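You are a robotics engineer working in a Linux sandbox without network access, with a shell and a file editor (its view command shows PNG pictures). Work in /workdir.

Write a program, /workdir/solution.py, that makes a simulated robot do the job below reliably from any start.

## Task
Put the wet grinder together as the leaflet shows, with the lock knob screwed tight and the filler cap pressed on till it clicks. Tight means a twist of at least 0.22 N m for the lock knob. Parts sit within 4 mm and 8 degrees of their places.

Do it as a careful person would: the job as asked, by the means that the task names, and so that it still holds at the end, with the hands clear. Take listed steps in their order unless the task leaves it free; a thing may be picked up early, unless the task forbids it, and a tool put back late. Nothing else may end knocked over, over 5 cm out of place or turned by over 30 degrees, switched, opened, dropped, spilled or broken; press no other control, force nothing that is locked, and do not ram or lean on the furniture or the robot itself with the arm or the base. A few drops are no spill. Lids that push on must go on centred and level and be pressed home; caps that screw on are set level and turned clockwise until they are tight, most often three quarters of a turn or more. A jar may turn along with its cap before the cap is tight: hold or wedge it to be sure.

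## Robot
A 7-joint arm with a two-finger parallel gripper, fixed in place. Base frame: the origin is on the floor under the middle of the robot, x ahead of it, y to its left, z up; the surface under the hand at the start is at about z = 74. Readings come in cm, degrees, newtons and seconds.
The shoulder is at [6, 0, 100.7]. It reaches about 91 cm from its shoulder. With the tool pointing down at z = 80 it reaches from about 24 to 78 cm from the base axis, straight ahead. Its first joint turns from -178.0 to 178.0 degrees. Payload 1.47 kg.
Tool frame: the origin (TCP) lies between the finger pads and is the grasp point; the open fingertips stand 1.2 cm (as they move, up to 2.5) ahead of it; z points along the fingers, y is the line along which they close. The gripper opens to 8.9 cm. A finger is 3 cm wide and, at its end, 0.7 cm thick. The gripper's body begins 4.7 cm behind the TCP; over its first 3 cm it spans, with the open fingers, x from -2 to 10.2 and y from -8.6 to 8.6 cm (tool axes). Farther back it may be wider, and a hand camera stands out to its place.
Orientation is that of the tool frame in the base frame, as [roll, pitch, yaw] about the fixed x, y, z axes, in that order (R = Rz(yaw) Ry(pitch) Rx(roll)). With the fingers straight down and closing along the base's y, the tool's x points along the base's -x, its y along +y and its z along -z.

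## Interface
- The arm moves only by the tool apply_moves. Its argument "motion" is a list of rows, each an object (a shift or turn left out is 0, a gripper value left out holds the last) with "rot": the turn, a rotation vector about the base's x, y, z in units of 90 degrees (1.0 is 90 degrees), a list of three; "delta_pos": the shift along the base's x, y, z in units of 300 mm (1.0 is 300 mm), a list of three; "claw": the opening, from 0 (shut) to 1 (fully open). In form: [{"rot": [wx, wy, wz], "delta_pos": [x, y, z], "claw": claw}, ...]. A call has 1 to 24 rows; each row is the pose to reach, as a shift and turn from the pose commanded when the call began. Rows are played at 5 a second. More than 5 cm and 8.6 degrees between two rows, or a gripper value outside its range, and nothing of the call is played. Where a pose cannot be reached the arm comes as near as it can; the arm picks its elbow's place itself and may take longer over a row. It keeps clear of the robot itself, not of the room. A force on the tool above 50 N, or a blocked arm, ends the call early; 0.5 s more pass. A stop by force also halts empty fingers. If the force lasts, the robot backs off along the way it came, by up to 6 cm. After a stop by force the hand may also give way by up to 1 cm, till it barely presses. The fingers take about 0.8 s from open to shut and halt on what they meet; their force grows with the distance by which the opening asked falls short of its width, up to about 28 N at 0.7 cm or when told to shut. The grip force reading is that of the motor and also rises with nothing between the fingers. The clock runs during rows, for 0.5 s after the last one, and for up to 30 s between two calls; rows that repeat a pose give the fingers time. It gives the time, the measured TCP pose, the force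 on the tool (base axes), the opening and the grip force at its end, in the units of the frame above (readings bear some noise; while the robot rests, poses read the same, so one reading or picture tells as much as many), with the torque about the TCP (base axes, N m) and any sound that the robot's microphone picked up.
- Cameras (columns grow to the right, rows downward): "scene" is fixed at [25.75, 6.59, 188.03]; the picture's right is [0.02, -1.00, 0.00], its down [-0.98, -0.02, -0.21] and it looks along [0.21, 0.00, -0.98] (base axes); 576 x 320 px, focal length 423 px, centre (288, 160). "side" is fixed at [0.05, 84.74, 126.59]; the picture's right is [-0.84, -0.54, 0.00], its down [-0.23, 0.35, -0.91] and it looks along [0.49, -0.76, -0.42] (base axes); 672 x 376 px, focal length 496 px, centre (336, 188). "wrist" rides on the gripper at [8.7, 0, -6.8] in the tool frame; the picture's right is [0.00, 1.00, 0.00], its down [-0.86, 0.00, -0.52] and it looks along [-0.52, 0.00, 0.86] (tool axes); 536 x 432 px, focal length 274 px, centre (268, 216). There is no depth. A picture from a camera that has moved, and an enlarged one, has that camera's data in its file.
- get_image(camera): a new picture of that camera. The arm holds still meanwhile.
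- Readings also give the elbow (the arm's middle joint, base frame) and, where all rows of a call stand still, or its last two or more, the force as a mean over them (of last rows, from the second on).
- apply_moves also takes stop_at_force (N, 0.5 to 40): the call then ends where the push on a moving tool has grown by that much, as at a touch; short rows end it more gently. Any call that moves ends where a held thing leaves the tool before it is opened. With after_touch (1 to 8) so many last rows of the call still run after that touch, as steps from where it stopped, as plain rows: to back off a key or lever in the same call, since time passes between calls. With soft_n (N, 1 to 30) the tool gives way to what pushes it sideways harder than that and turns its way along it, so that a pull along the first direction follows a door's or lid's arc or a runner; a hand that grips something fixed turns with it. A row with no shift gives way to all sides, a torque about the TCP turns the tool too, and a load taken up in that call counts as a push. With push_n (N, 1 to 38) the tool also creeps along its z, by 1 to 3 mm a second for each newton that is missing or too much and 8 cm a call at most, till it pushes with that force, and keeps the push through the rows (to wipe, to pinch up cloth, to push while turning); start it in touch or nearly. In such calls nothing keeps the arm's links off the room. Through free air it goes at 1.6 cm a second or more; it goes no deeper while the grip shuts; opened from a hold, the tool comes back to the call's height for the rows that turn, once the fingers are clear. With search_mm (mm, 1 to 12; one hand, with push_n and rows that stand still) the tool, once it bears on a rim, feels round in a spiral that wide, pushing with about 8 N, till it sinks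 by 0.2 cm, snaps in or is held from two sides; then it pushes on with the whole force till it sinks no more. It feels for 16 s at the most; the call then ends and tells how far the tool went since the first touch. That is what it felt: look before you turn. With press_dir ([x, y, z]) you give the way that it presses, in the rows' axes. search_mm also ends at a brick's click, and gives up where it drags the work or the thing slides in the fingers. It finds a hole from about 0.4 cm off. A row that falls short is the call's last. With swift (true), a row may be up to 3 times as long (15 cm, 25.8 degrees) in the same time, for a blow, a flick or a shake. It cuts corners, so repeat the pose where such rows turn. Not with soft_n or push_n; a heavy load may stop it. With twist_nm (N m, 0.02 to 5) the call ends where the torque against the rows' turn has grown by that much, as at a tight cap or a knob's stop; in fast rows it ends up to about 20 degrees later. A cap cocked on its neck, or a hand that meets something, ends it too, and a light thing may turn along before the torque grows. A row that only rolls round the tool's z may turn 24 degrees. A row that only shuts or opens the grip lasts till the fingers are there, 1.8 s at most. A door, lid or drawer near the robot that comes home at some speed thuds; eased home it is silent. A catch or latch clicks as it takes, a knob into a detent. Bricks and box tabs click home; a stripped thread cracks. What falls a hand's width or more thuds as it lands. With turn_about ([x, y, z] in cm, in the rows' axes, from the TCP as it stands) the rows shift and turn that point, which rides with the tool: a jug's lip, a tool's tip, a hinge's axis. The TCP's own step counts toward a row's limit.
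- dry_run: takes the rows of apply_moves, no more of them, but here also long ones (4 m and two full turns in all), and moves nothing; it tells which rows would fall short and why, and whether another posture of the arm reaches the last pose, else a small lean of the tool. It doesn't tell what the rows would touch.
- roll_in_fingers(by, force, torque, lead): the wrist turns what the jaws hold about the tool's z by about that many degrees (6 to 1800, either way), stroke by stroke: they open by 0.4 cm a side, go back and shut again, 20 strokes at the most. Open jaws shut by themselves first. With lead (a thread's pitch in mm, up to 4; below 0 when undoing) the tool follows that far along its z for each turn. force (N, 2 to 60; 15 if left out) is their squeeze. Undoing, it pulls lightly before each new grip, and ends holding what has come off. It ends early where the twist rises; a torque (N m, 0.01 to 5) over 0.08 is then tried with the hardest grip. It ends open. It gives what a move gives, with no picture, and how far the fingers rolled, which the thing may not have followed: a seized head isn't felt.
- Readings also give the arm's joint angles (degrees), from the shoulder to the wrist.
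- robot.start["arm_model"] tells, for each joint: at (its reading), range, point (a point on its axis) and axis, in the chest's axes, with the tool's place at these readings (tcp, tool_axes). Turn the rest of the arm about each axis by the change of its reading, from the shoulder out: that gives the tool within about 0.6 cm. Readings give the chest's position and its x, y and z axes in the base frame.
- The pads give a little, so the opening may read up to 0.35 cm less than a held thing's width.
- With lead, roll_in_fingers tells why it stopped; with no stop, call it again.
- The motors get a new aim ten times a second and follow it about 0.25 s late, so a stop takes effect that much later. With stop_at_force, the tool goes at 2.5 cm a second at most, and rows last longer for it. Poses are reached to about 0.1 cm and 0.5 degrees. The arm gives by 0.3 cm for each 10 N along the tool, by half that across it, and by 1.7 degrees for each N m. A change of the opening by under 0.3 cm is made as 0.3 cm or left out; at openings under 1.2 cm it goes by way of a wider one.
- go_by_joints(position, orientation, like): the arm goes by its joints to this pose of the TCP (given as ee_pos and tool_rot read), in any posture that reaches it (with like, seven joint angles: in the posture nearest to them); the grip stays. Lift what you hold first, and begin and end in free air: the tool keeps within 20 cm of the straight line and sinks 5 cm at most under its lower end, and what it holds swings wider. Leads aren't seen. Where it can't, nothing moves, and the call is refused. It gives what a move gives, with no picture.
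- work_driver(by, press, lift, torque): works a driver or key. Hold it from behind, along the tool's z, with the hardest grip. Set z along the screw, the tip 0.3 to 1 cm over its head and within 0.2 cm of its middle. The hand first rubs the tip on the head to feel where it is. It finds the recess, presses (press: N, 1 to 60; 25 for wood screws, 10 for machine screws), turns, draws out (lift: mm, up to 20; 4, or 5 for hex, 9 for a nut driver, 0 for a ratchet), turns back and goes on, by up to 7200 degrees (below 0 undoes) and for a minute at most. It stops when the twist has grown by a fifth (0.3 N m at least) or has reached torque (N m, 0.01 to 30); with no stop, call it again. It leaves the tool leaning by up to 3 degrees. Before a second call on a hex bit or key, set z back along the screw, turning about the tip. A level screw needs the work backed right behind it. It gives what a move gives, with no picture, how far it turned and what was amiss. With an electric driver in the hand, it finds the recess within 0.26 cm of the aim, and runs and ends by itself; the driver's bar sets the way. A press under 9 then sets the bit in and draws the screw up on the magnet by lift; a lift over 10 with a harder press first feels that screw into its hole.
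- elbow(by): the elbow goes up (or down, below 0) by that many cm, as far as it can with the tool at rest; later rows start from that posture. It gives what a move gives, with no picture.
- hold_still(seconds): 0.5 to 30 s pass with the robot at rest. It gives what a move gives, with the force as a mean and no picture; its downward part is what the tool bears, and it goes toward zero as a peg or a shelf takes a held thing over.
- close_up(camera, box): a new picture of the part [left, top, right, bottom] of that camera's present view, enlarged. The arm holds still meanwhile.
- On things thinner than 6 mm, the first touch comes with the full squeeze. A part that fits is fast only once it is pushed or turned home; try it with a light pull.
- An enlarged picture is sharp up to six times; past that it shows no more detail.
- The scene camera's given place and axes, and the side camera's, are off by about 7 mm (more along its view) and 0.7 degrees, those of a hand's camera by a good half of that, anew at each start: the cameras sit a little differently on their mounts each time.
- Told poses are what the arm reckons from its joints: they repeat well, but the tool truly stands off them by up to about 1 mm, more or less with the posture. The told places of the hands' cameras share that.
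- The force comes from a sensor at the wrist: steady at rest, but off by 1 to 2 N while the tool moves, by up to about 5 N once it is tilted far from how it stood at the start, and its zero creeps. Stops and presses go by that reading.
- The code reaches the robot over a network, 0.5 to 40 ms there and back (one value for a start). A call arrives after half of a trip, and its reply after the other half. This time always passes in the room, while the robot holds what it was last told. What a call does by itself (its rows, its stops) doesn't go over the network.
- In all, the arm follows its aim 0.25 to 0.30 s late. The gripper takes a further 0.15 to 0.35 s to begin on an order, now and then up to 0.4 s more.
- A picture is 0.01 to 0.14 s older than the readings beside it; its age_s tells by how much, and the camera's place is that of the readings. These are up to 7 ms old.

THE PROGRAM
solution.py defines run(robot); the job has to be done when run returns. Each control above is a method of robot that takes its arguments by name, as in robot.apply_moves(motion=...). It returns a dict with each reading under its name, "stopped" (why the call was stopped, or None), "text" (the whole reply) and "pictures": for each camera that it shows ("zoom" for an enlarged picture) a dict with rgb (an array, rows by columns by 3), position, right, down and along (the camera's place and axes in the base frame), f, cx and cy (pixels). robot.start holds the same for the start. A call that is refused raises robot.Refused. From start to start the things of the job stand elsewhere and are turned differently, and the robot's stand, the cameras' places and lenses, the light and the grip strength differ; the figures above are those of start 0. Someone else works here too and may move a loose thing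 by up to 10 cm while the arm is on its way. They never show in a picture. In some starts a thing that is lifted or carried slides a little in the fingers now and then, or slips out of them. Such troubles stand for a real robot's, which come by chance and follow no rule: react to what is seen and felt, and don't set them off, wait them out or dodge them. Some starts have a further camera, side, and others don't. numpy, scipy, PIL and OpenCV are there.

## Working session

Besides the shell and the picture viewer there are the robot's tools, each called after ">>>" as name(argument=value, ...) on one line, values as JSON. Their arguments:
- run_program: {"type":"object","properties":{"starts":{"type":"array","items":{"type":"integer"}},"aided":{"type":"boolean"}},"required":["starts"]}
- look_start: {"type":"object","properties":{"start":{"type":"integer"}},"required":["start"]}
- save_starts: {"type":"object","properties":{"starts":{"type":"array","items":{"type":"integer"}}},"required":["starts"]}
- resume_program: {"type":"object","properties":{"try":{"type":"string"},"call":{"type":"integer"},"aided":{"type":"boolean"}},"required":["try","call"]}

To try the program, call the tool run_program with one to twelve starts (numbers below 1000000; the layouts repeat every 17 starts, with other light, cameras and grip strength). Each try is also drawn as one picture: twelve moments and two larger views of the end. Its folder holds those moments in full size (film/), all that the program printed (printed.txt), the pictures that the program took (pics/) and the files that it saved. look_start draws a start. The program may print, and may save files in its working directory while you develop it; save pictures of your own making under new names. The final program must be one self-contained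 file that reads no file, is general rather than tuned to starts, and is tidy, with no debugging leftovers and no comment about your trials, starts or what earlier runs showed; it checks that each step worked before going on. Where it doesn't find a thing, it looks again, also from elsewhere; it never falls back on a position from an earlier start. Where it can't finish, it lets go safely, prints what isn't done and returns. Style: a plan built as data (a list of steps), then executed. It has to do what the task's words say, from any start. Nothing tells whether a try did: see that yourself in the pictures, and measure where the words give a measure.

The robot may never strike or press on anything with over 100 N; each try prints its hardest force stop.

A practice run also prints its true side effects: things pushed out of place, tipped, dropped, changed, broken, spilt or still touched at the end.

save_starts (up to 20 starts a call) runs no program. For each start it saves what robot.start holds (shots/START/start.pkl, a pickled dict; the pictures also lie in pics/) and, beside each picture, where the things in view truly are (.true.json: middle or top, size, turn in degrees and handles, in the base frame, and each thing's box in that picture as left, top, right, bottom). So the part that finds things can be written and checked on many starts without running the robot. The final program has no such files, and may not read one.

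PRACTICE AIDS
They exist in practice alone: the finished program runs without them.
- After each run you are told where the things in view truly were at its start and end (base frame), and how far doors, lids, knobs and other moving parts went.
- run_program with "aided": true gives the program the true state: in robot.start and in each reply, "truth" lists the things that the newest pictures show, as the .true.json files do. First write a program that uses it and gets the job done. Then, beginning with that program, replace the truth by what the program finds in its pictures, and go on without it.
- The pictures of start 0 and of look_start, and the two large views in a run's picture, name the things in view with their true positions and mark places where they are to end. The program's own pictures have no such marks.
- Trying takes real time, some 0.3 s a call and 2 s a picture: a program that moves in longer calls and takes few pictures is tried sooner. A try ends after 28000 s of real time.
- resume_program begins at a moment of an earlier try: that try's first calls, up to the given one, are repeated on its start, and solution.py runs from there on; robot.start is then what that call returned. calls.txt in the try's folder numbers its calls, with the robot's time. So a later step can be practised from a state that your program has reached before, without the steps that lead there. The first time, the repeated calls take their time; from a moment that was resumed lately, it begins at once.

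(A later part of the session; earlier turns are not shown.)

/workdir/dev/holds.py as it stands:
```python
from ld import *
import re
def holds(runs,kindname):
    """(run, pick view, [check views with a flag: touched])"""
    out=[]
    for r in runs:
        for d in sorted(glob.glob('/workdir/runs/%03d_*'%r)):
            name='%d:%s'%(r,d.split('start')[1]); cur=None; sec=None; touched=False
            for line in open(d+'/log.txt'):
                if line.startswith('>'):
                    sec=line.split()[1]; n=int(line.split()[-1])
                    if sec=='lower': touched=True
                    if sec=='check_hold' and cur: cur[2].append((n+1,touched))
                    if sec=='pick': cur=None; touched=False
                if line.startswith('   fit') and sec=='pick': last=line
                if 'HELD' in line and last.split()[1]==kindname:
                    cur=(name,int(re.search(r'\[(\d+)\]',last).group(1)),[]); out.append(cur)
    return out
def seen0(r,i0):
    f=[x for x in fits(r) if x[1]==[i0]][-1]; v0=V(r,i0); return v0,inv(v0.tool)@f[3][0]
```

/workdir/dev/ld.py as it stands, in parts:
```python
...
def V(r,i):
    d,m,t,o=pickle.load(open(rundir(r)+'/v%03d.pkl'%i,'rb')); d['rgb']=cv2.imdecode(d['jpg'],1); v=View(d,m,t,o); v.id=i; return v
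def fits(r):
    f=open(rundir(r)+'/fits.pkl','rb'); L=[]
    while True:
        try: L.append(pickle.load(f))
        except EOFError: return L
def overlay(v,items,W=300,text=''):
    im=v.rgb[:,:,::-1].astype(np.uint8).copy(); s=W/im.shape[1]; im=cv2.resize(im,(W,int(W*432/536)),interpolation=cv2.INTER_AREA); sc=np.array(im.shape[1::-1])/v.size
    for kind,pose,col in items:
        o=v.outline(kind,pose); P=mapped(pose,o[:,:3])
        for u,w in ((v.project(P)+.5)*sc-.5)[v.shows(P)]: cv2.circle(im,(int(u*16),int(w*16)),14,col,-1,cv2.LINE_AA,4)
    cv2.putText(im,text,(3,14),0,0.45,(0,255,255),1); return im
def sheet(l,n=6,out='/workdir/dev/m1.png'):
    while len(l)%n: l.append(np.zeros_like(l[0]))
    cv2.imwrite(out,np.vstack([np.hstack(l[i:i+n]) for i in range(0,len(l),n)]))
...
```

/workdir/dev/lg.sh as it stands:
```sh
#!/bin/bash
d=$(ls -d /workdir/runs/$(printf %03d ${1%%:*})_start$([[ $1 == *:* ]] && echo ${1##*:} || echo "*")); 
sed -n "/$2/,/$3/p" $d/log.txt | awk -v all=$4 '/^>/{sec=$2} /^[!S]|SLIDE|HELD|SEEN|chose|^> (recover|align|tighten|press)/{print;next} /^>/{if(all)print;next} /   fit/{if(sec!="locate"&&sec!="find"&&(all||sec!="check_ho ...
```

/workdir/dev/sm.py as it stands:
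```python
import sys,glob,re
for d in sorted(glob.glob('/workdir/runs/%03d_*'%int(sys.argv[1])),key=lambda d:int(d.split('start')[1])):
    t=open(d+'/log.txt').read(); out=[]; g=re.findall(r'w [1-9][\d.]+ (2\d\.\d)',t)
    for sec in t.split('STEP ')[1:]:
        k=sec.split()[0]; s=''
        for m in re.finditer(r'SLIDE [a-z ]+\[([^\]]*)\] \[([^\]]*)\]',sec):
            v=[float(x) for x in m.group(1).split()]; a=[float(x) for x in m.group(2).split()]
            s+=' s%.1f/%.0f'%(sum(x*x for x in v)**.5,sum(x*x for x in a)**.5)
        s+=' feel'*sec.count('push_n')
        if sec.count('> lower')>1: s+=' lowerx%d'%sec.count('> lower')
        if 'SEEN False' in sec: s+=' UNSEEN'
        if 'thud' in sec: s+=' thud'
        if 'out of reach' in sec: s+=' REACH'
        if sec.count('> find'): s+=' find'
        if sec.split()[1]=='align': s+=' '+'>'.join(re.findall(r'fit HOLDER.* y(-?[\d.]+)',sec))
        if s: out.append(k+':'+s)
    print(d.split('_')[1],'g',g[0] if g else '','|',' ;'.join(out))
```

>>> run_program(starts=[40,54,55,56,57,58,59,60,61,62,63,64])

```text
start 40: the program ran to its end; ended at 900 s after 535 calls; force stops 0; side effects: none; picture: runs/050_start40/film.png
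truly, at the start (base frame, cm): wet grinder middle [37.0, 33.5, 85.6], turned -40.0 degrees; drive ring middle [62.4, 27.0, 75.0], turned -45.0 degrees; grinder drum middle [13.5, 49.5, 79.4], turned -49.0 degrees; nylon washer middle [70.6, 19.0, 75.4], turned -45.0 degrees; roller holder middle [57.2, 19.6, 77.3], turned -45.0 degrees; roller stone middle [45.9, 9.7, 78.2], turned -45.0 degrees; batter wiper middle [51.0, 14.4, 77.7], turned -135.0 degrees; roller stone middle [52.5, 3.1, 78.2], turned -45.0 degrees; batter wiper middle [56.7, 8.8, 77.7], turned -135.0 degrees; pressure plate middle [64.1, 13.5, 75.2], turned -45.0 degrees; steel spring middle [66.6, 22.3, 75.3], turned -45.0 degrees; drum lid middle [32.6, 69.3, 77.9], turned -43.0 degrees; lock knob middle [68.0, 32.0, 75.5], turned -45.0 degrees; filler cap middle [74.6, 25.1, 75.1], turned -45.0 degrees; teal tray middle [60.0, 16.8, 76.7], turned -45.0 degrees
truly, at the end (base frame, cm): wet grinder middle [37.0, 33.5, 85.6], turned -40.0 degrees; drive ring middle [33.8, 29.7, 82.1], turned 2.0 degrees; grinder drum middle [33.9, 29.7, 88.1], turned -101.0 degrees; roller holder middle [33.8, 29.7, 89.4], turned -42.0 degrees; roller stone middle [29.9, 33.1, 88.3], turned 140.0 degrees; batter wiper middle [37.9, 34.1, 88.1], turned -42.0 degrees; roller stone middle [37.7, 26.4, 88.3], turned -40.0 degrees; batter wiper middle [29.8, 25.3, 88.1], turned 138.0 degrees; pressure plate middle [33.9, 29.7, 93.2], turned -17.0 degrees; steel spring middle [33.9, 29.8, 94.9], turned -26.0 degrees; drum lid middle [33.9, 29.7, 96.6], turned -64.0 degrees; lock knob middle [33.8, 29.7, 97.0], turned -59.0 degrees; filler cap middle [33.9, 29.7, 100.1], turned 17.0 degrees
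place lid: it slipped out of the fingers

start 54: the program ran to its end; ended at 304 s after 148 calls; force stops 1, the hardest at 50 N; side effects: none; picture: runs/050_start54/film.png
truly, at the start (base frame, cm): wet grinder middle [25.7, 48.7, 85.6], turned -46.0 degrees; drive ring middle [47.4, 42.4, 75.0], turned -45.0 degrees; grinder drum middle [2.5, 61.4, 79.4], turned -41.0 degrees; nylon washer middle [55.5, 34.3, 75.4], turned -45.0 degrees; roller holder middle [42.1, 35.0, 77.3], turned -45.0 degrees; roller stone middle [30.7, 25.2, 78.2], turned -45.0 degrees; batter wiper middle [35.9, 29.9, 77.7], turned -135.0 degrees; roller stone middle [37.2, 18.6, 78.2], turned -45.0 degrees; batter wiper middle [41.5, 24.2, 77.7], turned -135.0 degrees; pressure plate middle [48.9, 28.8, 75.2], turned -45.0 degrees; steel spring middle [51.5, 37.6, 75.3], turned -45.0 degrees; drum lid middle [18.7, 80.3, 77.9], turned -42.0 degrees; lock knob middle [53.0, 47.4, 75.5], turned -45.0 degrees; filler cap middle [59.5, 40.4, 75.1], turned -45.0 degrees; teal tray middle [44.9, 32.2, 76.7], turned -45.0 degrees
truly, at the end (base frame, cm): wet grinder middle [25.7, 48.7, 85.6], turned -46.0 degrees; drive ring middle [22.1, 45.3, 82.1], turned 58.0 degrees; grinder drum middle [10.4, 42.1, 87.0], turned -165.0 degrees; nylon washer middle [55.5, 34.3, 75.4], turned -45.0 degrees; roller holder middle [42.1, 35.0, 77.3], turned -45.0 degrees; roller stone middle [30.7, 25.2, 78.2], turned -45.0 degrees; batter wiper middle [35.9, 29.9, 77.7], turned -135.0 degrees; roller stone middle [37.2, 18.6, 78.2], turned -45.0 degrees; batter wiper middle [41.5, 24.2, 77.7], turned -135.0 degrees; pressure plate middle [48.9, 28.9, 75.2], turned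 -45.0 degrees; steel spring middle [51.5, 37.6, 75.3], turned -45.0 degrees; drum lid middle [18.7, 80.3, 77.9], turned -42.0 degrees; lock knob middle [53.0, 47.4, 75.5], turned -45.0 degrees; filler cap middle [59.5, 40.4, 75.1], turned -45.0 degrees
place drum: it slipped out of the fingers
place drum: the arm was stopped: stopped in row 6: the force on the tool passed its limit at 50 N (the readings are from after the stop); the commanded pose is now the measured one
place drum: not found: drum
place drum: not found: drum
place drum: not found: drum
Giving up: could not place the drum.  Not done: place drum, place nylon washer, place roller holder, align roller holder, place first stone, place second stone, place first wiper, place second wiper, place pressure plate, place spring, place lock knob, tighten lock knob, place lid, place filler cap, press filler cap

start 55: the program ran to its end; ended at 931 s after 542 calls; force stops 0; side effects: none; picture: runs/050_start55/film.png
truly, at the start (base frame, cm): wet grinder middle [39.0, 39.6, 85.6], turned -48.0 degrees; drive ring middle [62.1, 34.4, 75.0], turned -44.0 degrees; grinder drum middle [16.6, 53.5, 79.4], turned -46.0 degrees; nylon washer middle [70.4, 26.4, 75.4], turned -44.0 degrees; roller holder middle [56.9, 26.9, 77.3], turned -44.0 degrees; roller stone middle [45.7, 16.9, 78.2], turned -44.0 degrees; batter wiper middle [50.8, 21.6, 77.7], turned -134.0 degrees; roller stone middle [52.4, 10.4, 78.2], turned -44.0 degrees; batter wiper middle [56.6, 16.1, 77.7], turned -134.0 degrees; pressure plate middle [63.9, 20.8, 75.2], turned -44.0 degrees; steel spring middle [66.3, 29.6, 75.3], turned -44.0 degrees; drum lid middle [35.9, 72.4, 77.9], turned -49.0 degrees; lock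 knob middle [67.7, 39.4, 75.5], turned -44.0 degrees; filler cap middle [74.3, 32.6, 75.1], turned -44.0 degrees
truly, at the end (base frame, cm): wet grinder middle [39.0, 39.6, 85.6], turned -48.0 degrees; grinder drum middle [35.3, 36.3, 88.1], turned -71.0 degrees; nylon washer middle [35.3, 36.3, 91.3], turned -17.0 degrees; roller holder middle [35.3, 36.3, 89.4], turned -50.0 degrees; roller stone middle [38.7, 32.6, 88.3], turned -48.0 degrees; batter wiper middle [39.9, 40.2, 88.1], turned -50.0 degrees; roller stone middle [32.0, 40.1, 88.3], turned 132.0 degrees; batter wiper middle [30.8, 32.4, 88.1], turned 130.0 degrees; pressure plate middle [35.2, 36.3, 93.2], turned -16.0 degrees; steel spring middle [35.3, 36.3, 94.9], turned -17.0 degrees; drum lid middle [35.4, 36.4, 96.6], turned -61.0 degrees; filler cap middle [35.4, 36.4, 100.1], turned -21.0 degrees

start 56: the program ran to its end; ended at 36 s after 17 calls; force stops 0; side effects: none; picture: runs/050_start56/film.png
truly, at the start (base frame, cm): wet grinder middle [36.3, 34.4, 85.6], turned -45.0 degrees; drive ring middle [62.5, 28.1, 75.0], turned -45.0 degrees; grinder drum middle [15.6, 47.4, 79.4], turned -45.0 degrees; nylon washer middle [70.6, 20.0, 75.4], turned -45.0 degrees; roller holder middle [57.1, 20.7, 77.3], turned -45.0 degrees; roller stone middle [45.7, 11.0, 78.2], turned -45.0 degrees; batter wiper middle [50.9, 15.7, 77.7], turned -135.0 degrees; roller stone middle [52.2, 4.4, 78.2], turned -45.0 degrees; batter wiper middle [56.5, 10.0, 77.7], turned -135.0 degrees; pressure plate middle [64.0, 14.6, 75.2], turned -45.0 degrees; steel spring middle [66.5, 23.3, 75.3], turned -45.0 degrees; drum lid middle [31.1, 67.8, 77.9], turned -56.0 degrees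; lock knob middle [68.2, 33.1, 75.5], turned -45.0 degrees; filler cap middle [74.6, 26.1, 75.1], turned -45.0 degrees
truly, at the end (base frame, cm): wet grinder middle [36.3, 34.4, 85.6], turned -45.0 degrees; drive ring middle [62.5, 28.1, 75.0], turned -45.0 degrees; grinder drum middle [15.6, 47.4, 79.4], turned -45.0 degrees; nylon washer middle [70.6, 20.0, 75.4], turned -45.0 degrees; roller holder middle [57.1, 20.7, 77.3], turned -45.0 degrees; roller stone middle [45.7, 11.0, 78.2], turned -45.0 degrees; batter wiper middle [50.9, 15.7, 77.7], turned -135.0 degrees; roller stone middle [52.2, 4.4, 78.2], turned -45.0 degrees; batter wiper middle [56.5, 10.0, 77.7], turned -135.0 degrees; pressure plate middle [64.0, 14.6, 75.2], turned -45.0 degrees; steel spring middle [66.5, 23.3, 75.3], turned -45.0 degrees; drum lid middle [31.1, 67.8, 77.9], turned -56.0 degrees; lock knob middle [68.2, 33.1, 75.5], turned -45.0 degrees; filler cap middle [74.6, 26.1, 75.1], turned -45.0 degrees
Giving up: there is no clear way for the hand.  Not done: place drive ring, place drum, place nylon washer, place roller holder, align roller holder, place first stone, place second stone, place first wiper, place second wiper, place pressure plate, place spring, place lock knob, tighten lock knob, place lid, place filler cap, press filler cap
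The hand could not be drawn back: there is no clear way for the hand

start 57: the program ran to its end; ended at 905 s after 541 calls; force stops 0; side effects: none; picture: runs/050_start57/film.png
truly, at the start (base frame, cm): wet grinder middle [37.0, 33.5, 85.6], turned -40.0 degrees; drive ring middle [62.4, 27.0, 75.0], turned -45.0 degrees; grinder drum middle [13.5, 49.5, 79.4], turned -49.0 degrees; nylon washer middle [70.6, 19.0, 75.4], turned -45.0 degrees; roller holder middle [57.2, 19.6, 77.3], turned -45.0 degrees; roller stone middle [45.9, 9.7, 78.2], turned -45.0 degrees; batter wiper middle [51.0, 14.4, 77.7], turned -135.0 degrees; roller stone middle [52.5, 3.1, 78.2], turned -45.0 degrees; batter wiper middle [56.7, 8.8, 77.7], turned -135.0 degrees; pressure plate middle [64.1, 13.5, 75.2], turned -45.0 degrees; steel spring middle [66.6, 22.3, 75.3], turned -45.0 degrees; drum lid middle [32.6, 69.3, 77.9], turned -43.0 degrees; lock knob middle [68.0, 32.0, 75.5], turned -45.0 degrees; filler cap middle [74.6, 25.1, 75.1], turned -45.0 degrees
truly, at the end (base frame, cm): wet grinder middle [37.0, 33.5, 85.6], turned -40.0 degrees; drive ring middle [33.9, 29.7, 82.1], turned -3.0 degrees; grinder drum middle [33.9, 29.7, 88.1], turned -100.0 degrees; roller holder middle [33.9, 29.7, 89.4], turned -41.0 degrees; roller stone middle [29.9, 32.9, 88.3], turned 141.0 degrees; batter wiper middle [37.8, 34.2, 88.1], turned -41.0 degrees; roller stone middle [37.8, 26.4, 88.3], turned -39.0 degrees; batter wiper middle [29.9, 25.2, 88.1], turned 139.0 degrees; pressure plate middle [33.8, 29.8, 93.2], turned -27.0 degrees; drum lid middle [33.7, 29.7, 96.6], turned -68.0 degrees; lock knob middle [33.8, 29.7, 97.0], turned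 -62.0 degrees; filler cap middle [33.8, 29.7, 100.2], turned -42.0 degrees
place drive ring: it slipped out of the fingers
place drum: it is not where it was

start 58: the program ran to its end; ended at 840 s after 484 calls; force stops 0; side effects: none; picture: runs/050_start58/film.png
truly, at the start (base frame, cm): wet grinder middle [52.1, 11.5, 85.6], turned -87.0 degrees; drive ring middle [64.0, -9.8, 75.0], turned -91.0 degrees; grinder drum middle [45.3, 40.8, 79.4], turned -89.0 degrees; nylon washer middle [63.8, -21.3, 75.4], turned -91.0 degrees; roller holder middle [54.9, -11.1, 77.3], turned -91.0 degrees; roller stone middle [40.0, -9.7, 78.2], turned -91.0 degrees; batter wiper middle [47.0, -10.2, 77.7], turned 179.0 degrees; roller stone middle [39.8, -19.0, 78.2], turned -91.0 degrees; batter wiper middle [46.8, -18.2, 77.7], turned 179.0 degrees; pressure plate middle [55.3, -20.3, 75.2], turned -91.0 degrees; steel spring middle [63.4, -16.1, 75.3], turned -91.0 degrees; drum lid middle [70.3, 41.2, 77.9], turned -76.0 degrees; lock knob middle [71.5, -10.4, 75.5], turned -91.0 degrees; filler cap middle [71.0, -19.9, 75.1], turned -91.0 degrees; teal tray middle [54.9, -15.1, 76.7], turned -91.0 degrees
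truly, at the end (base frame, cm): wet grinder middle [52.1, 11.5, 85.6], turned -87.0 degrees; grinder drum middle [47.2, 11.2, 88.1], turned -130.0 degrees; nylon washer middle [47.1, 11.3, 91.3], turned -60.0 degrees; roller holder middle [47.2, 11.3, 89.4], turned -89.0 degrees; roller stone middle [47.4, 6.2, 88.3], turned -87.0 degrees; batter wiper middle [53.1, 11.3, 88.1], turned -89.0 degrees; roller stone middle [47.0, 16.3, 88.3], turned 93.0 degrees; batter wiper middle [41.2, 11.2, 88.1], turned 91.0 degrees; pressure plate middle [47.1, 11.2, 93.2], turned -56.0 degrees; drum lid middle [47.2, 11.2, 96.6], turned -91.0 degrees; filler cap middle [47.2, 11.2, 100.1], turned -77.0 degrees

start 59: the program ran to its end; ended at 867 s after 496 calls; force stops 0; side effects: none; picture: runs/050_start59/film.png
truly, at the start (base frame, cm): wet grinder middle [32.6, 41.1, 85.6], turned -41.0 degrees; drive ring middle [56.0, 35.6, 75.0], turned -48.0 degrees; grinder drum middle [9.0, 54.2, 79.4], turned -38.0 degrees; nylon washer middle [63.6, 27.0, 75.4], turned -48.0 degrees; roller holder middle [50.3, 28.5, 77.3], turned -48.0 degrees; roller stone middle [38.3, 19.3, 78.2], turned -48.0 degrees; batter wiper middle [43.8, 23.7, 77.7], turned -138.0 degrees; roller stone middle [44.5, 12.4, 78.2], turned -48.0 degrees; batter wiper middle [49.1, 17.7, 77.7], turned -138.0 degrees; pressure plate middle [56.8, 21.9, 75.2], turned -48.0 degrees; steel spring middle [59.8, 30.5, 75.3], turned -48.0 degrees; drum lid middle [25.0, 75.0, 77.9], turned -51.0 degrees; lock knob middle [61.9, 40.2, 75.5], turned -48.0 degrees; filler cap middle [68.0, 32.9, 75.1], turned -48.0 degrees; teal tray middle [52.9, 25.5, 76.7], turned -48.0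 degrees
truly, at the end (base frame, cm): wet grinder middle [32.6, 41.1, 85.6], turned -41.0 degrees; drive ring middle [29.4, 37.4, 82.1], turned 78.0 degrees; grinder drum middle [29.4, 37.4, 88.1], turned -48.0 degrees; roller holder middle [29.4, 37.4, 89.4], turned -45.0 degrees; roller stone middle [25.5, 40.9, 88.3], turned 139.0 degrees; batter wiper middle [33.6, 41.7, 88.1], turned -45.0 degrees; roller stone middle [33.1, 33.9, 88.3], turned -41.0 degrees; batter wiper middle [25.1, 33.2, 88.1], turned 135.0 degrees; pressure plate middle [29.3, 37.5, 93.2], turned -10.0 degrees; drum lid middle [29.4, 37.4, 96.6], turned -69.0 degrees; lock knob middle [29.4, 37.4, 97.0], turned -75.0 degrees; filler cap middle [29.4, 37.4, 100.1], turned 125.0 degrees

start 60: the program ran to its end; ended at 876 s after 500 calls; force stops 0; side effects: none; picture: runs/050_start60/film.png
truly, at the start (base frame, cm): wet grinder middle [53.2, 6.3, 85.6], turned -89.0 degrees; drive ring middle [63.5, -13.9, 75.0], turned -91.0 degrees; grinder drum middle [44.5, 32.0, 79.4], turned -91.0 degrees; nylon washer middle [63.4, -25.4, 75.4], turned -91.0 degrees; roller holder middle [54.5, -15.3, 77.3], turned -91.0 degrees; roller stone middle [39.5, -14.0, 78.2], turned -91.0 degrees; batter wiper middle [46.5, -14.4, 77.7], turned 179.0 degrees; roller stone middle [39.4, -23.3, 78.2], turned -91.0 degrees; batter wiper middle [46.4, -22.4, 77.7], turned 179.0 degrees; pressure plate middle [54.9, -24.5, 75.2], turned -91.0 degrees; steel spring middle [62.9, -20.2, 75.3], turned -91.0 degrees; drum lid middle [69.0, 31.7, 77.9], turned -82.0 degrees; lock knob middle [71.0, -14.5, 75.5], turned -91.0 degrees; filler cap middle [70.6, -24.0, 75.1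], turned -91.0 degrees; teal tray middle [54.4, -19.3, 76.7], turned -91.0 degrees
truly, at the end (base frame, cm): wet grinder middle [53.2, 6.3, 85.6], turned -89.0 degrees; drive ring middle [48.3, 6.2, 82.1], turned 26.0 degrees; grinder drum middle [48.3, 6.2, 88.1], turned -137.0 degrees; nylon washer middle [48.3, 6.2, 91.3], turned -13.0 degrees; roller holder middle [48.3, 6.2, 89.4], turned -90.0 degrees; roller stone middle [48.4, 1.1, 88.3], turned -88.0 degrees; batter wiper middle [54.3, 6.2, 88.1], turned -90.0 degrees; roller stone middle [48.2, 11.3, 88.3], turned 92.0 degrees; batter wiper middle [42.3, 6.3, 88.1], turned 90.0 degrees; pressure plate middle [48.3, 6.2, 93.2], turned -62.0 degrees; steel spring middle [48.3, 6.2, 94.9], turned -63.0 degrees; drum lid middle [48.4, 6.2, 96.6], turned -98.0 degrees; filler cap middle [48.4, 6.2, 100.1], turned -54.0 degrees

start 61: the program ran to its end; ended at 842 s after 485 calls; force stops 0; side effects: none; picture: runs/050_start61/film.png
truly, at the start (base frame, cm): wet grinder middle [39.2, -29.9, 85.6], turned -135.0 degrees; drive ring middle [31.8, -50.9, 75.0], turned -135.0 degrees; grinder drum middle [51.5, -5.4, 79.4], turned -132.0 degrees; nylon washer middle [23.7, -59.0, 75.4], turned -135.0 degrees; roller holder middle [24.4, -45.6, 77.3], turned -135.0 degrees; roller stone middle [14.6, -34.2, 78.2], turned -135.0 degrees; batter wiper middle [19.3, -39.4, 77.7], turned 135.0 degrees; roller stone middle [8.0, -40.8, 78.2], turned -135.0 degrees; batter wiper middle [13.6, -45.1, 77.7], turned 135.0 degrees; pressure plate middle [18.2, -52.5, 75.2], turned -135.0 degrees; steel spring middle [27.0, -55.0, 75.3], turned -135.0 degrees; drum lid middle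 [70.4, -22.4, 77.9], turned -144.0 degrees; lock knob middle [36.8, -56.6, 75.5], turned -135.0 degrees; filler cap middle [29.8, -63.1, 75.1], turned -135.0 degrees; teal tray middle [21.6, -48.4, 76.7], turned -135.0 degrees
truly, at the end (base frame, cm): wet grinder middle [39.2, -29.9, 85.6], turned -135.0 degrees; grinder drum middle [35.7, -26.4, 88.1], turned -166.0 degrees; roller holder middle [35.8, -26.4, 89.4], turned -135.0 degrees; roller stone middle [32.2, -30.1, 88.3], turned -134.0 degrees; batter wiper middle [40.0, -30.6, 88.1], turned -135.0 degrees; roller stone middle [39.2, -22.7, 88.3], turned 48.0 degrees; batter wiper middle [31.5, -22.2, 88.1], turned 45.0 degrees; pressure plate middle [35.7, -26.4, 93.2], turned -102.0 degrees; drum lid middle [35.7, -26.4, 96.6], turned -169.0 degrees; filler cap middle [35.8, -26.5, 100.2], turned 17.0 degrees

start 62: the program ran to its end; ended at 856 s after 496 calls; force stops 0; side effects: none; picture: runs/050_start62/film.png
truly, at the start (base frame, cm): wet grinder middle [48.4, -29.8, 85.6], turned -134.0 degrees; drive ring middle [37.8, -51.6, 75.0], turned -136.0 degrees; grinder drum middle [58.0, -5.0, 79.4], turned -135.0 degrees; nylon washer middle [29.5, -59.6, 75.4], turned -136.0 degrees; roller holder middle [30.5, -46.2, 77.3], turned -136.0 degrees; roller stone middle [20.9, -34.6, 78.2], turned -136.0 degrees; batter wiper middle [25.5, -39.9, 77.7], turned 134.0 degrees; roller stone middle [14.2, -41.1, 78.2], turned -136.0 degrees; batter wiper middle [19.7, -45.5, 77.7], turned 134.0 degrees; pressure plate middle [24.2, -52.9, 75.2], turned -136.0 degrees; steel spring middle [32.9, -55.7, 75.3], turned -136.0 degrees; drum lid middle [78.9, -21.3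, 77.9], turned -125.0 degrees; lock knob middle [42.6, -57.4, 75.5], turned -136.0 degrees; filler cap middle [35.6, -63.8, 75.1], turned -136.0 degrees; teal tray middle [27.6, -49.0, 76.7], turned -136.0 degrees
truly, at the end (base frame, cm): wet grinder middle [48.4, -29.8, 85.6], turned -134.0 degrees; drive ring middle [44.9, -26.4, 82.1], turned -7.0 degrees; grinder drum middle [44.9, -26.4, 88.1], turned -176.0 degrees; nylon washer middle [44.9, -26.3, 91.3], turned -104.0 degrees; roller holder middle [44.9, -26.3, 89.4], turned -136.0 degrees; roller stone middle [41.4, -30.0, 88.3], turned -134.0 degrees; batter wiper middle [49.1, -30.6, 88.1], turned -136.0 degrees; roller stone middle [48.5, -22.7, 88.3], turned 46.0 degrees; batter wiper middle [40.8, -22.0, 88.1], turned 44.0 degrees; pressure plate middle [44.9, -26.3, 93.2], turned -103.0 degrees; steel spring middle [44.8, -26.3, 94.9], turned -103.0 degrees; drum lid middle [45.0, -26.4, 96.6], turned -140.0 degrees; lock knob middle [44.9, -26.3, 97.0], turned -166.0 degrees; filler cap middle [45.0, -26.4, 100.1], turned -84.0 degrees

start 63: the program ran to its end; ended at 872 s after 511 calls; force stops 0; side effects: none; picture: runs/050_start63/film.png
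truly, at the start (base frame, cm): wet grinder middle [51.3, 10.8, 85.6], turned -86.0 degrees; drive ring middle [59.9, -9.1, 75.0], turned -88.0 degrees; grinder drum middle [40.2, 39.6, 79.4], turned -87.0 degrees; nylon washer middle [60.2, -20.6, 75.4], turned -88.0 degrees; roller holder middle [50.9, -10.9, 77.3], turned -88.0 degrees; roller stone middle [35.9, -10.2, 78.2], turned -88.0 degrees; batter wiper middle [42.9, -10.3, 77.7], turned -178.0 degrees; roller stone middle [36.1, -19.5, 78.2], turned -88.0 degrees; batter wiper middle [43.1, -18.3, 77.7], turned -178.0 degrees; pressure plate middle [51.7, -20.1, 75.2], turned -88.0 degrees; steel spring middle [59.5, -15.5, 75.3], turned -88.0 degrees; drum lid middle [64.4, 40.3, 77.9], turned -87.0 degrees; lock knob middle [67.4, -9.4, 75.5], turned -88.0 degrees; filler cap middle [67.3, -19.0, 75.1], turned -88.0 degrees; teal tray middle [51.0, -14.9, 76.7], turned -88.0 degrees
truly, at the end (base frame, cm): wet grinder middle [51.3, 10.8, 85.6], turned -86.0 degrees; drive ring middle [46.4, 10.5, 82.1], turned 4.0 degrees; grinder drum middle [46.3, 10.4, 88.1], turned -129.0 degrees; nylon washer middle [46.4, 10.4, 91.3], turned -58.0 degrees; roller holder middle [46.3, 10.4, 89.4], turned -89.0 degrees; roller stone middle [46.6, 5.4, 88.3], turned -86.0 degrees; batter wiper middle [52.3, 10.5, 88.1], turned -89.0 degrees; roller stone middle [46.1, 15.5, 88.3], turned 93.0 degrees; batter wiper middle [40.3, 10.3, 88.1], turned 91.0 degrees; pressure plate middle [46.4, 10.4, 93.2], turned -55.0 degrees; steel spring middle [46.3, 10.5, 94.9], turned -57.0 degrees; drum lid middle [46.3, 10.5, 96.6], turned -107.0 degrees; lock knob middle [46.3, 10.5, 97.0], turned -117.0 degrees; filler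 cap middle [46.3, 10.5, 100.1], turned -43.0 degrees
place drum: it slipped out of the fingers

start 64: the program ran to its end; ended at 450 s after 239 calls; force stops 0; side effects: none; picture: runs/050_start64/film.png
truly, at the start (base frame, cm): wet grinder middle [60.4, 2.2, 85.6], turned -87.0 degrees; drive ring middle [68.5, -19.1, 75.0], turned -92.0 degrees; grinder drum middle [49.9, 28.8, 79.4], turned -83.0 degrees; nylon washer middle [68.1, -30.6, 75.4], turned -92.0 degrees; roller holder middle [59.5, -20.2, 77.3], turned -92.0 degrees; roller stone middle [44.5, -18.5, 78.2], turned -92.0 degrees; batter wiper middle [51.5, -19.1, 77.7], turned 178.0 degrees; roller stone middle [44.1, -27.8, 78.2], turned -92.0 degrees; batter wiper middle [51.2, -27.1, 77.7], turned 178.0 degrees; pressure plate middle [59.6, -29.5, 75.2], turned -92.0 degrees; steel spring middle [67.8, -25.4, 75.3], turned -92.0 degrees; drum lid middle [74.6, 28.2, 77.9], turned -92.0 degrees; lock knob middle [76.0, -19.9, 75.5], turned -92.0 degrees; filler cap middle [75.3, -29.4, 75.1], turned -92.0 degrees
truly, at the end (base frame, cm): wet grinder middle [60.4, 2.2, 85.6], turned -87.0 degrees; drive ring middle [55.5, 2.1, 82.1], turned -101.0 degrees; grinder drum middle [55.5, 2.0, 88.1], turned -106.0 degrees; nylon washer middle [55.5, 2.0, 91.3], turned -67.0 degrees; roller holder middle [55.5, 2.0, 89.4], turned -88.0 degrees; roller stone middle [55.3, 7.1, 88.3], turned 93.0 degrees; batter wiper middle [51.5, -19.1, 77.7], turned 178.0 degrees; roller stone middle [44.1, -27.8, 78.2], turned -92.0 degrees; batter wiper middle [51.2, -27.1, 77.7], turned 178.0 degrees; pressure plate middle [59.6, -29.5, 75.2], turned -92.0 degrees; steel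 spring middle [67.8, -25.4, 75.3], turned -92.0 degrees; drum lid middle [74.6, 28.2, 77.9], turned -92.0 degrees; lock knob middle [76.0, -19.9, 75.5], turned -92.0 degrees; filler cap middle [75.3, -29.4, 75.1], turned -92.0 degrees
place second stone: there is no place to look from
place second stone: there is no place to look from
place second stone: there is no place to look from
place second stone: there is no place to look from
place second stone: there is no place to look from
Giving up: could not place the second stone.  Not done: place second stone, place first wiper, place second wiper, place pressure plate, place spring, place lock knob, tighten lock knob, place lid, place filler cap, press filler cap
```

```bash
cd /workdir/dev; python sm.py 50 | cut -c1-200; ./lg.sh 50:54 "STEP 1" "! find" 1 | awk '/> pick/{p=1} p' | cut -c1-170 | head -50; echo; grep -v "   fit" ../runs/050_start56/log.txt | cut -c1-150 | tail -22
```

```text
start40 g 27.9 | 0: lowerx2 ;1: s0.4/0 ;4: -129.1 ;13: thud
start54 g 20.5 | 1: s0.3/13 find
start55 g 27.5 | 0: lowerx2 ;4: -133.2>-137.3 ;6: s0.5/2
start56 g  | 
start57 g 27.2 | 0: lowerx2 ;1: s0.3/0 ;4: -128.3 ;5: s0.5/3
start58 g 27.4 | 1: s0.1/0 ;4: -176.2
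start59 g 27.5 | 1: s0.9/0 s0.1/1 ;4: -130.1
start60 g 23.4 | 1: s0.2/3 s0.6/1 s0.3/0 feel ;4: -177.5 ;5: s0.6/4 ;6: s0.7/8 ;8: s0.6/11 s0.9/20 feel ;10: s0.1/0
start61 g 27.3 | 4: 135.8 ;5: feel
start62 g 24.2 | 1: s0.4/0 s0.2/0 s0.8/1 ;4: 136.8 ;10: s0.2/0
start63 g 20.2 | 1: s0.2/5 s0.3/10 s0.6/3 feel feel ;4: -179.0>-175.8 ;7: s0.1/1
start64 g 26.9 | 0: lowerx2 ;4: -177.2 ;6: find
> pick drum
 157.9 2 [2.03,55.88,92.0] [180.0,-17.7,93.5] F [0.6,0.2,0.2] M [-0.06,0.09,0.03] w 4.19 0.1
 159.3 4 [2.53,60.35,87.64] [179.8,-26.6,95.8] F [0.6,0.3,0.3] M [-0.07,0.07,0.03] w 4.19 0.1 
 fit DRUM [26] [ 2.47 61.41 82.35] y-84.0 t0.0 d [-0.03 0.02 -0.01] q1.00
 fit DRUM [25,26] [ 2.45 61.39 82.27] y-84.0 t0.0 d [ 0.02 0. -0.09] q1.00
 160.8 4 [2.57,60.38,85.7] [179.9,-26.6,95.8] F [0.4,0.3,0.6] M [-0.11,0.05,0.02] w 4.19 0.0 
 161.8 2 [2.6,60.38,85.22] [179.8,-26.6,95.9] F [0.2,0.3,0.3] M [-0.09,0.01,0.01] w 4.19 0.0 
 162.7 2 [2.57,60.31,84.91] [179.8,-26.6,95.8] F [0.3,0.1,0.3] M [-0.07,0.04,0.02] w 4.19 0.1 
 166.5 16 {sf: 5} [2.56,60.36,80.35] [179.8,-26.6,95.8] F [0.2,0.6,0.5] M [-0.13,0.03,0.02] w 4.19 0.0 
 168.6 2 [2.58,60.3,80.38] [179.6,-26.8,96.5] F [1.2,0.5,0.3] M [-0.11,0.11,0.17] w 2.67 21.4
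 fit DRUM [27] [ 2.49 61.4 82.33] y-83.7 t0.6 d [0.04 0.01 0.06] q0.98
 HELD drum pick [ 1.83 0. -1.19] seen-held (([ 0.04, 0.04,-0.05]),([ 0.2 ,-0.63, 0.1 ]))
> lift drum
 172.1 14 [-0.92,59.9,83.71] [154.9,-24.2,107.4] F [0.9,-1.6,-6.9] M [-0.35,0.67,0.17] w 2.67 21.0 
 175.0 8 [-1.03,59.92,86.45] [153.5,-24.4,107.6] F [0.4,0.8,-13.2] M [-0.25,0.28,0.0] w 2.6 20.6 
 179.9 17 [-1.09,59.9,107.43] [153.4,-24.0,107.6] F [0.3,0.6,-13.2] M [-0.23,0.3,0.01] w 2.6 21.5 
> check_hold
 fit DRUM [28] [ -1.96 60.97 109.21] y-83.9 t24.0 d [ 0. 0.03 -0.01] q0.21
 fit DRUM [28] [ -1.93 60.93 109.15] y-83.9 t23.9 d [ 0.03 0. -0.07] q0.21
 fit DRUM [28] [ -2. 60.93 108.26] y-83.9 t23.9 d [-0.04 -0. 0.08] q0.26
 fit DRUM [28] [ -2.03 61.24 109.18] y-83.8 t26.7 d [ 0.03 -0. -0.05] q0.62
 SLIDE drum [ 0.29 -0.05 0.17] [ 0.05 13.36 0.01]
 181.8 4 [-1.15,59.87,107.7] [153.3,-23.8,107.6] F [0.4,0.6,-13.4] M [-0.21,0.3,0.01] w 2.6 20.7 
 187.2 20 [18.84,44.54,107.65] [155.5,-12.1,73.7] F [2.4,-0.6,-11.8] M [-0.1,-0.02,-0.1] w 2.67 21.3 
 188.1 4 [18.35,44.83,107.94] [155.3,-12.4,74.2] F [-4.4,3.6,-4.2] M [-0.01,0.01,-0.04] w 0.0 16.7 stopped in row 1: the held thing left the tool
! transfer it slipped out of the fingers lk 0.47
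> recover
> release drum
 190.4 2 [18.27,44.76,108.11] [155.4,-12.5,74.1] F [-3.3,-4.3,-1.9] M [0.03,0.07,-0.09] w 4.25 0.1
 191.9 7 {sf: 8} [17.64,44.63,109.0] [155.7,-12.6,74.1] F [-5.2,-1.6,0.2] M [-0.03,0.05,-0.03] w 4.37 0.0 stopped in row 4: FORCE
! release the fingers caught on something lk 0.47
! recover the fingers caught on something lk 0.47
> transfer drum drum
> locate drum
 193.4 7 [16.21,42.76,103.07] [169.3,-16.0,77.0] F [-6.6,1.0,-7.0] M [-0.14,-0.18,0.12] w 3.63 3.2 stops so far: 1,the hardest at 50 N stopped in row 6: the force on the 
! locate the arm was stopped: stopped in row 6: the force on the tool passed its limit at 50 N (the readings are from after the stop)
! transfer the arm was stopped: stopped in row 6: the force on the tool passed its limit at 50 N (the readings are from after the stop)
> recover
 195.5 2 [16.07,42.64,102.63] [168.5,-15.5,77.3] F [-3.3,0.1,-8.5] M [-0.24,-0.22,0.07] w 4.77 1.7 stops so far: 1,the hardest at 50 N
 196.7 7 {sf: 8} [15.58,42.66,103.71] [168.7,-15.7,78.2] F [-11.1,0.0,-1.6] M [-0.13,0.0,0.27] w 4.96 5.8 stops so far: 1,the hardest at 50 N stopped in row 3: FORCE
! recover the fingers caught on something lk 0.47
> transfer drum drum
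> locate drum
 198.9 4 [17.24,41.22,99.04] [-179.9,-17.9,73.8] F [0.4,0.8,0.4] M [-0.14,0.07,0.0] w 4.68 0.1 stops so far: 1,the hardest at 50 N
> find
 201.8 9 [16.69,41.2,116.41] [-179.9,-17.8,75.3] F [0.2,0.5,0.1] M [-0.09,0.02,-0.01] w 4.68 0.0 stops so far: 1,the hardest at 50 N
 203.5 4 [17.25,44.5,111.78] [179.8,-27.7,75.7] F [0.3,0.7,0.2] M [-0.12,0.02,0.01] w 4.68 0.1 stops so far: 1,the hardest at 50 N
 207.1 9 [0.87,50.64,111.8] [-179.8,-27.9,95.6] F [0.7,0.6,0.1] M [-0.11,0.08,0.05] w 4.68 0.0 stops so far: 1,the hardest at 50 N
 211.6 17 [31.93,31.68,111.83] [-179.8,-28.1,50.5] F [0.3,0.6,0.3] M [-0.1,0.03,-0.01] w 4.68 0.0 stops so far: 1,the hardest at 50 N
 218.2 22 [-14.96,35.09,111.83] [-179.8,-27.9,120.5] F [0.5,0.8,0.1] M [-0.14,0.06,0.04] w 4.68 0.0 stops so far: 1,the hardest at 50 N

> survey calls 0 views 0
   4.4 go_by 0  [30.25, 25.28, 117.73] [180.0, -15.1, 46.3] F [0.3, 0.0, 0.0] M [0.01, 0.05, 0.0] w 8.88 0.1 J [0 0 0] 
> find calls 1 views 1
   6.4 apply 7  [34.52, 35.47, 111.93] [179.9, -27.6, 51.0] F [0.0, 0.1, 0.1] M [0.0, 0.01, -0.02] w 8.88 0.0 J [ 4  2 -1] 
> find calls 2 views 2
   12.8 apply 20  [55.71, 21.17, 109.91] [179.8, -27.9, -44.9] F [0.0, -0.1, 0.0] M [0.03, 0.01, 0.0] w 8.88 0.1 J [ 16 -30  86] 
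> calibrate calls 3 views 3
> find calls 3 views 3
   17.5 apply 19  [32.16, 29.55, 108.93] [179.9, -27.8, 48.7] F [-0.1, -0.2, 0.2] M [0.03, -0.02, -0.01] w 8.88 0.2 J [-1 -1  1] 
   20.1 apply 7  [32.75, 30.48, 104.17] [-180.0, 0.2, 48.7] F [-0.2, -0.1, 0.2] M [0.02, -0.02, 0.0] w 8.88 0.0 J [-1  0  0] 
   24.4 apply 18  [41.81, 29.9, 101.09] [-179.7, -30.0, 108.6] F [-0.2, 0.1, 0.0] M [-0.02, -0.03, -0.01] w 8.88 0.0 J [-28  30 -94] 
   28.6 apply 18  [33.26, 30.95, 104.19] [-179.8, 0.1, 169.0] F [-0.2, 0.0, 0.3] M [0.0, -0.03, 0.0] w 8.88 0.0 J [ -18   -4 -116] 
   32.3 apply 15  [30.0, 27.28, 105.39] [-179.9, -12.5, 109.1] F [-0.2, 0.1, 0.2] M [-0.02, -0.04, 0.0] w 8.88 0.1 J [-13   5 -65] 
   35.9 apply 15  [26.6, 23.54, 106.59] [-180.0, -24.9, 49.0] F [0.0, 0.2, 0.0] M [-0.02, -0.01, -0.03] w 8.88 0.1 J [ 6  8 -7] 
! calibrate there is no clear way for the hand lk 0.29
! survey there is no clear way for the hand lk 0.29
```

View /workdir/runs/050_start54/film.png

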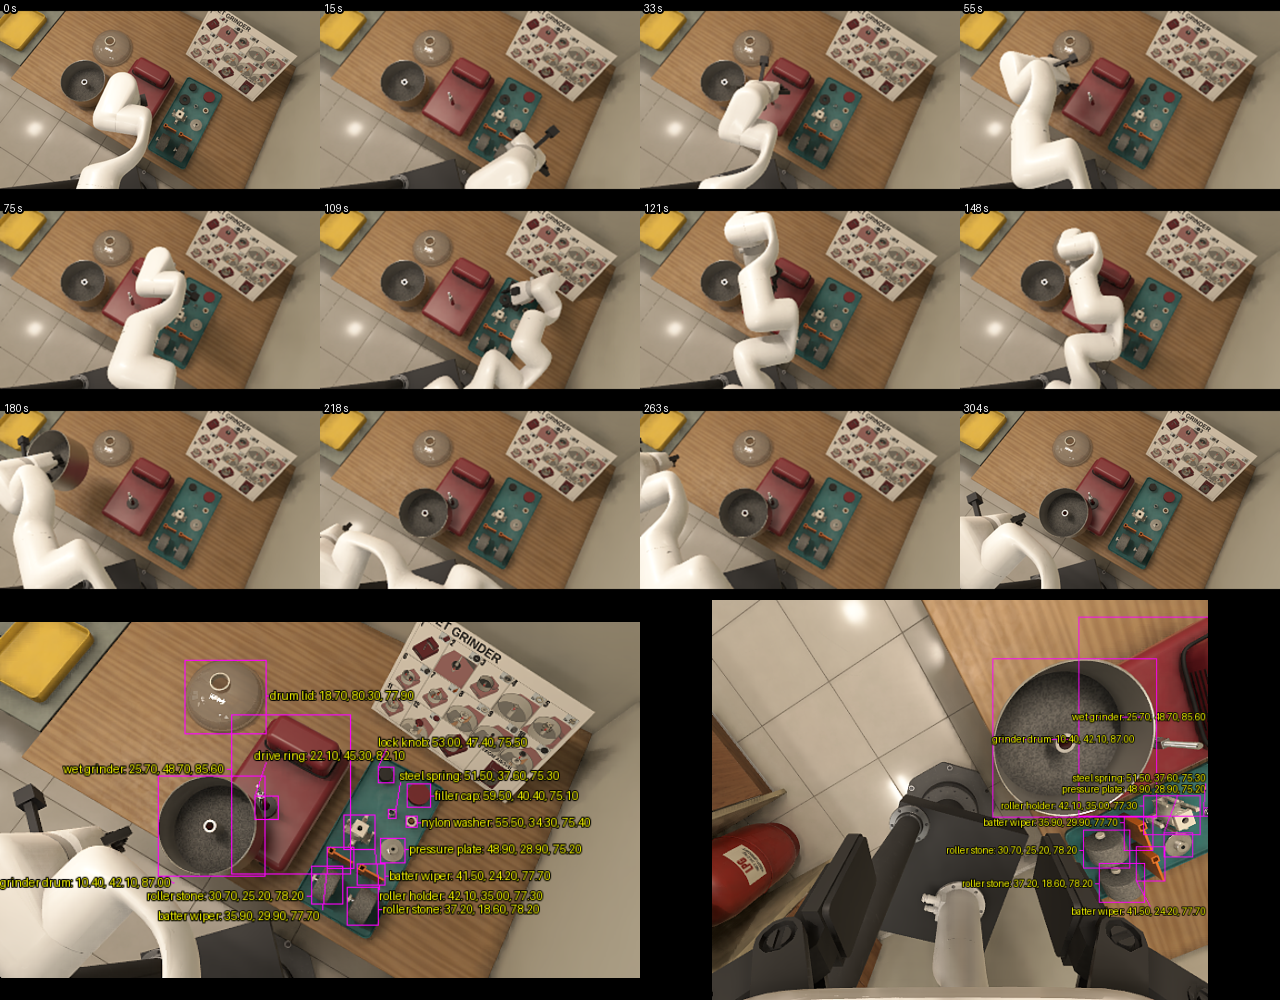

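```bash
cd /workdir/dev; cat > t21.py <<'E'
from holds import *
l=[]
for a in sys.argv[1:]:
    r,i=a.split('/'); i=int(i); v=V(r,i); F=[x for x in fits(r) if x[1]==[i]]; k=getattr(core,F[0][0])
    best=max(F,key=lambda x:x[3][1])
    l.append(overlay(v,[(k,F[0][2],(0,0,255)),(k,best[3][0],(0,255,0))],500,a+' q%.2f'%best[3][1]))
sheet(l,3)
E
./lg.sh 50:63 "STEP 1" "STEP 2" 1 | awk '/> pick/{p=1} p' | grep -v "w 4.[12]" | cut -c1-150 | head -75; python t21.py 50:54/27 50:54/28 50:63/25 50:63/26 50:63/27
```

```text
> pick drum
 fit DRUM [23] [40.16 39.59 82.37] y-132.0 t0.0 d [ 0.02 -0. -0.01] q1.00
 fit DRUM [22,23] [40.15 39.63 82.45] y-132.0 t0.0 d [ 0.01 -0.02 0.08] q0.79
 146.2 2 [39.47,38.9,80.58] [179.7,-27.0,48.2] F [1.1,-0.9,0.6] M [-0.04,-0.01,0.0] w 2.72 20.0
 fit DRUM [24] [40.15 39.59 82.41] y-131.9 t0.2 d [ 0.02 -0.06 -0.04] q1.00
 HELD drum pick [ 1.74 0. -1.22] seen-held (([-0.04, 0.05, 0.02]),([0.24,0.18,0.12]))
> lift drum
 151.1 14 [36.83,41.24,83.93] [154.3,-24.3,59.5] F [-1.1,-1.4,-6.9] M [0.3,0.77,0.17] w 2.68 19.7 
 153.2 8 [36.75,41.27,86.66] [153.2,-24.3,59.8] F [0.1,-0.2,-13.0] M [0.12,0.3,0.02] w 2.6 20.0 
 157.7 16 [36.76,41.39,106.12] [153.3,-24.2,59.7] F [0.3,-0.3,-13.0] M [0.13,0.34,0.03] w 2.6 20.2 
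> check_hold
 fit DRUM [25] [ 36.95 42.61 107.8 ] y-132.0 t24.0 d [ 0.05 0.02 -0.01] q0.19
 fit DRUM [25] [ 37.02 42.47 107.43] y-132.0 t23.9 d [ 0.13 -0.11 -0.38] q0.65
 fit DRUM [25] [ 36.92 42.56 107.47] y-132.0 t23.9 d [ 0.03 -0.02 -0.08] q0.27
 fit DRUM [25] [ 37.03 42.79 107.87] y-131.9 t24.6 d [-0.01 -0.04 -0.05] q0.77
 SLIDE drum [ 0.24 -0.01 0.04] [-0.18 5.28 -0.08]
 159.6 4 [36.76,41.44,107.34] [153.2,-24.2,59.7] F [0.1,-0.5,-13.2] M [0.14,0.29,0.04] w 2.6 19.9 
 164.9 24 [44.28,12.75,107.33] [154.5,-19.8,24.3] F [0.0,-0.3,-13.3] M [0.27,0.12,0.02] w 2.6 20.0 
 166.2 4 [44.17,12.76,105.85] [154.5,-19.8,24.4] F [0.1,-0.4,-13.0] M [0.3,0.17,0.03] w 2.6 19.5 
> check_hold
 fit DRUM [26] [ 45.3 13.77 107.47] y-164.8 t23.7 d [-0.02 -0.01 -0.02] q0.79
 fit DRUM [26] [ 45.32 13.78 107.5 ] y-164.8 t23.8 d [-0. 0. 0.] q0.73
 fit DRUM [26] [ 45.32 13.79 107.5 ] y-164.8 t23.8 d [-0. 0.01 0.02] q0.77
 fit DRUM [26] [ 45.26 13.7 107.37] y-164.8 t23.6 d [-0.06 -0.08 -0.1 ] q0.85
 168.0 4 [44.2,12.78,104.68] [154.5,-19.8,24.4] F [0.1,-0.3,-13.1] M [0.28,0.16,0.03] w 2.6 20.0 
 169.0 2 [44.2,12.84,104.11] [154.5,-19.8,24.4] F [0.0,-0.5,-13.0] M [0.31,0.15,0.03] w 2.6 20.6 
 169.9 2 [44.3,12.72,103.94] [154.6,-19.9,24.4] F [-0.8,0.8,-11.2] M [0.35,0.14,0.04] w 2.6 20.1 
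> straighten drum
 171.3 24 {sf: 18} [44.42,12.44,103.61] [158.7,-21.0,22.9] F [0.4,-0.8,-13.7] M [0.31,0.23,0.05] w 2.6 20.0 stopped in row 4: FORCE
> lower drum
 174.7 24 {sf: 8.0} [44.57,12.23,101.43] [158.1,-21.2,23.0] F [1.8,-3.2,-10.5] M [0.05,0.14,-0.02] w 2.6 19.9 stopped in row 14: FORCE
 176.0 24 {sf: 8.0} [44.58,12.19,101.3] [158.1,-21.2,23.0] F [3.6,-4.2,-11.1] M [0.06,0.09,0.0] w 2.6 20.3 stopped in row 4: FORCE
 177.3 24 {sf: 8.0} [44.56,12.21,101.31] [158.0,-21.3,23.0] F [2.9,-5.3,-9.2] M [0.11,0.09,-0.01] w 2.6 19.8 stopped in row 4: FORCE
> check_hold
 fit DRUM [27] [ 45.77 13.06 103.01] y-165.3 t20.5 d [ 0.06 -0.06 -0.01] q0.31
 fit DRUM [27] [ 45.73 13.05 102.83] y-165.3 t20.4 d [ 0.02 -0.07 -0.19] q0.35
 fit DRUM [27] [ 45.7 13.14 103.36] y-165.3 t20.4 d [-0.01 0.02 0.06] q0.35
 fit DRUM [27] [ 45.53 13.07 102.75] y-165.4 t23.2 d [-0.02 0.01 -0. ] q0.56
 SLIDE drum [-0.27 -0.09 0.16] [-0.23 9.75 -0.07]
 187.2 2 {'push_n': 10,} [44.98,11.45,100.14] [164.8,-21.7,21.7] F [1.7,-1.0,-9.3] M [0.27,0.12,0.03] w 2.6 20.0 the tool went since the first touch: 
 188.5 24 {sf: 8.0} [44.95,11.43,100.13] [164.9,-21.7,21.6] F [0.8,-1.2,-10.8] M [0.34,0.11,0.01] w 2.6 19.5 stopped in row 4: FORCE
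> check_hold
 fit DRUM [28] [ 46.04 12.18 101.57] y-164.1 t17.3 d [ 0.08 0.03 -0.05] q0.69
 fit DRUM [28] [ 46. 12.12 101.47] y-164.1 t17.6 d [ 0.04 -0.03 -0.15] q0.56
 fit DRUM [28] [ 45.97 12.15 101.47] y-164.1 t17.6 d [ 0. -0. -0.01] q0.52
 fit DRUM [28] [ 46.06 12.19 101.58] y-164.1 t16.2 d [-0. 0. -0.] q0.60
 205.9 2 {'push_n': 10,} [45.1,11.42,100.87] [166.0,-21.5,20.9] F [-2.7,3.6,-4.9] M [0.51,0.32,0.05] w 2.64 19.6 the tool went since the first touch: 
 207.5 24 {sf: 8.0} [45.09,11.52,100.89] [166.1,-21.8,21.0] F [-0.4,3.1,-7.5] M [0.48,0.14,0.06] w 2.64 19.7 stopped in row 5: FORCE
> check_hold
 fit DRUM [29] [ 46.14 12.22 102.38] y-164.3 t16.5 d [ 0.03 0.01 -0.01] q0.27
 fit DRUM [29] [ 46.13 12.2 102.33] y-164.3 t16.8 d [ 0.02 -0.01 -0.06] q0.29
 fit DRUM [29] [ 46.11 12.21 101.52] y-164.3 t16.8 d [ 0. -0. -0.01] q0.28
 fit DRUM [29] [ 46.63 12.39 102.13] y-164.2 t18.9 d [-0. -0.02 -0.04] q0.62
 SLIDE drum [ 0.41 -0.09 0.43] [0.17 3.39 0.03]
 209.9 13 [45.32,11.34,103.68] [165.1,-22.0,21.2] F [0.0,-0.3,0.2] M [0.05,0.02,0.01] w 0.0 15.4 stopped in row 8: the held thing left the tool
! transfer it slipped out of the fingers lk 0.44
> recover
> release drum
> sits drum
 fit DRUM [30] [46.25 10.45 91.09] y3.1 t0.0 d [-0. 0.02 0.04] q0.85
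 SEEN True lk 0.58
STEP 2 place nylon washer robot
STEP 10 place spring robot
> transfer spring spring
> locate spring
 577.0 4 [46.33,10.39,102.5] [179.8,0.3,15.0] F [0.0,-0.3,0.3] M [0.02,0.0,-0.02] w 3.56 0.0 
 579.9 12 [53.28,-14.04,102.43] [-179.9,-17.7,-16.1] F [0.0,-0.3,0.6] M [0.03,0.03,0.01] w 3.56 0.1 
 582.2 9 [53.3,-13.96,85.92] [-179.9,-17.7,-16.1] F [0.0,-0.3,0.4] M [0.03,0.02,0.01] w 3.56 0.1 
> choose spring spring
 chose 0.03 162.0 Grip(depth=1.3,pitch=0.0,offset=0.0,heading=0.0,roll=0.0) -168.0
> pick spring
 584.0 2 [53.31,-13.97,85.95] [-179.9,-17.7,-16.1] F [0.1,-0.3,0.5] M [0.04,0.04,0.01] w 2.96 0.0
 585.5 5 [59.54,-15.48,81.53] [179.8,0.3,-18.1] F [-0.2,-0.3,0.4] M [0.03,-0.02,0.0] w 2.96 0.1 
 fit SPRING [87] [ 59.35 -15.43 76.05] y162.0 t0.0 d [-0.05 -0.01 -0. ] q0.72
 fit SPRING [86,87] [ 59.5 -15.44 76.18] y162.0 t0.0 d [-0.02 -0.02 0.13] q0.75
```

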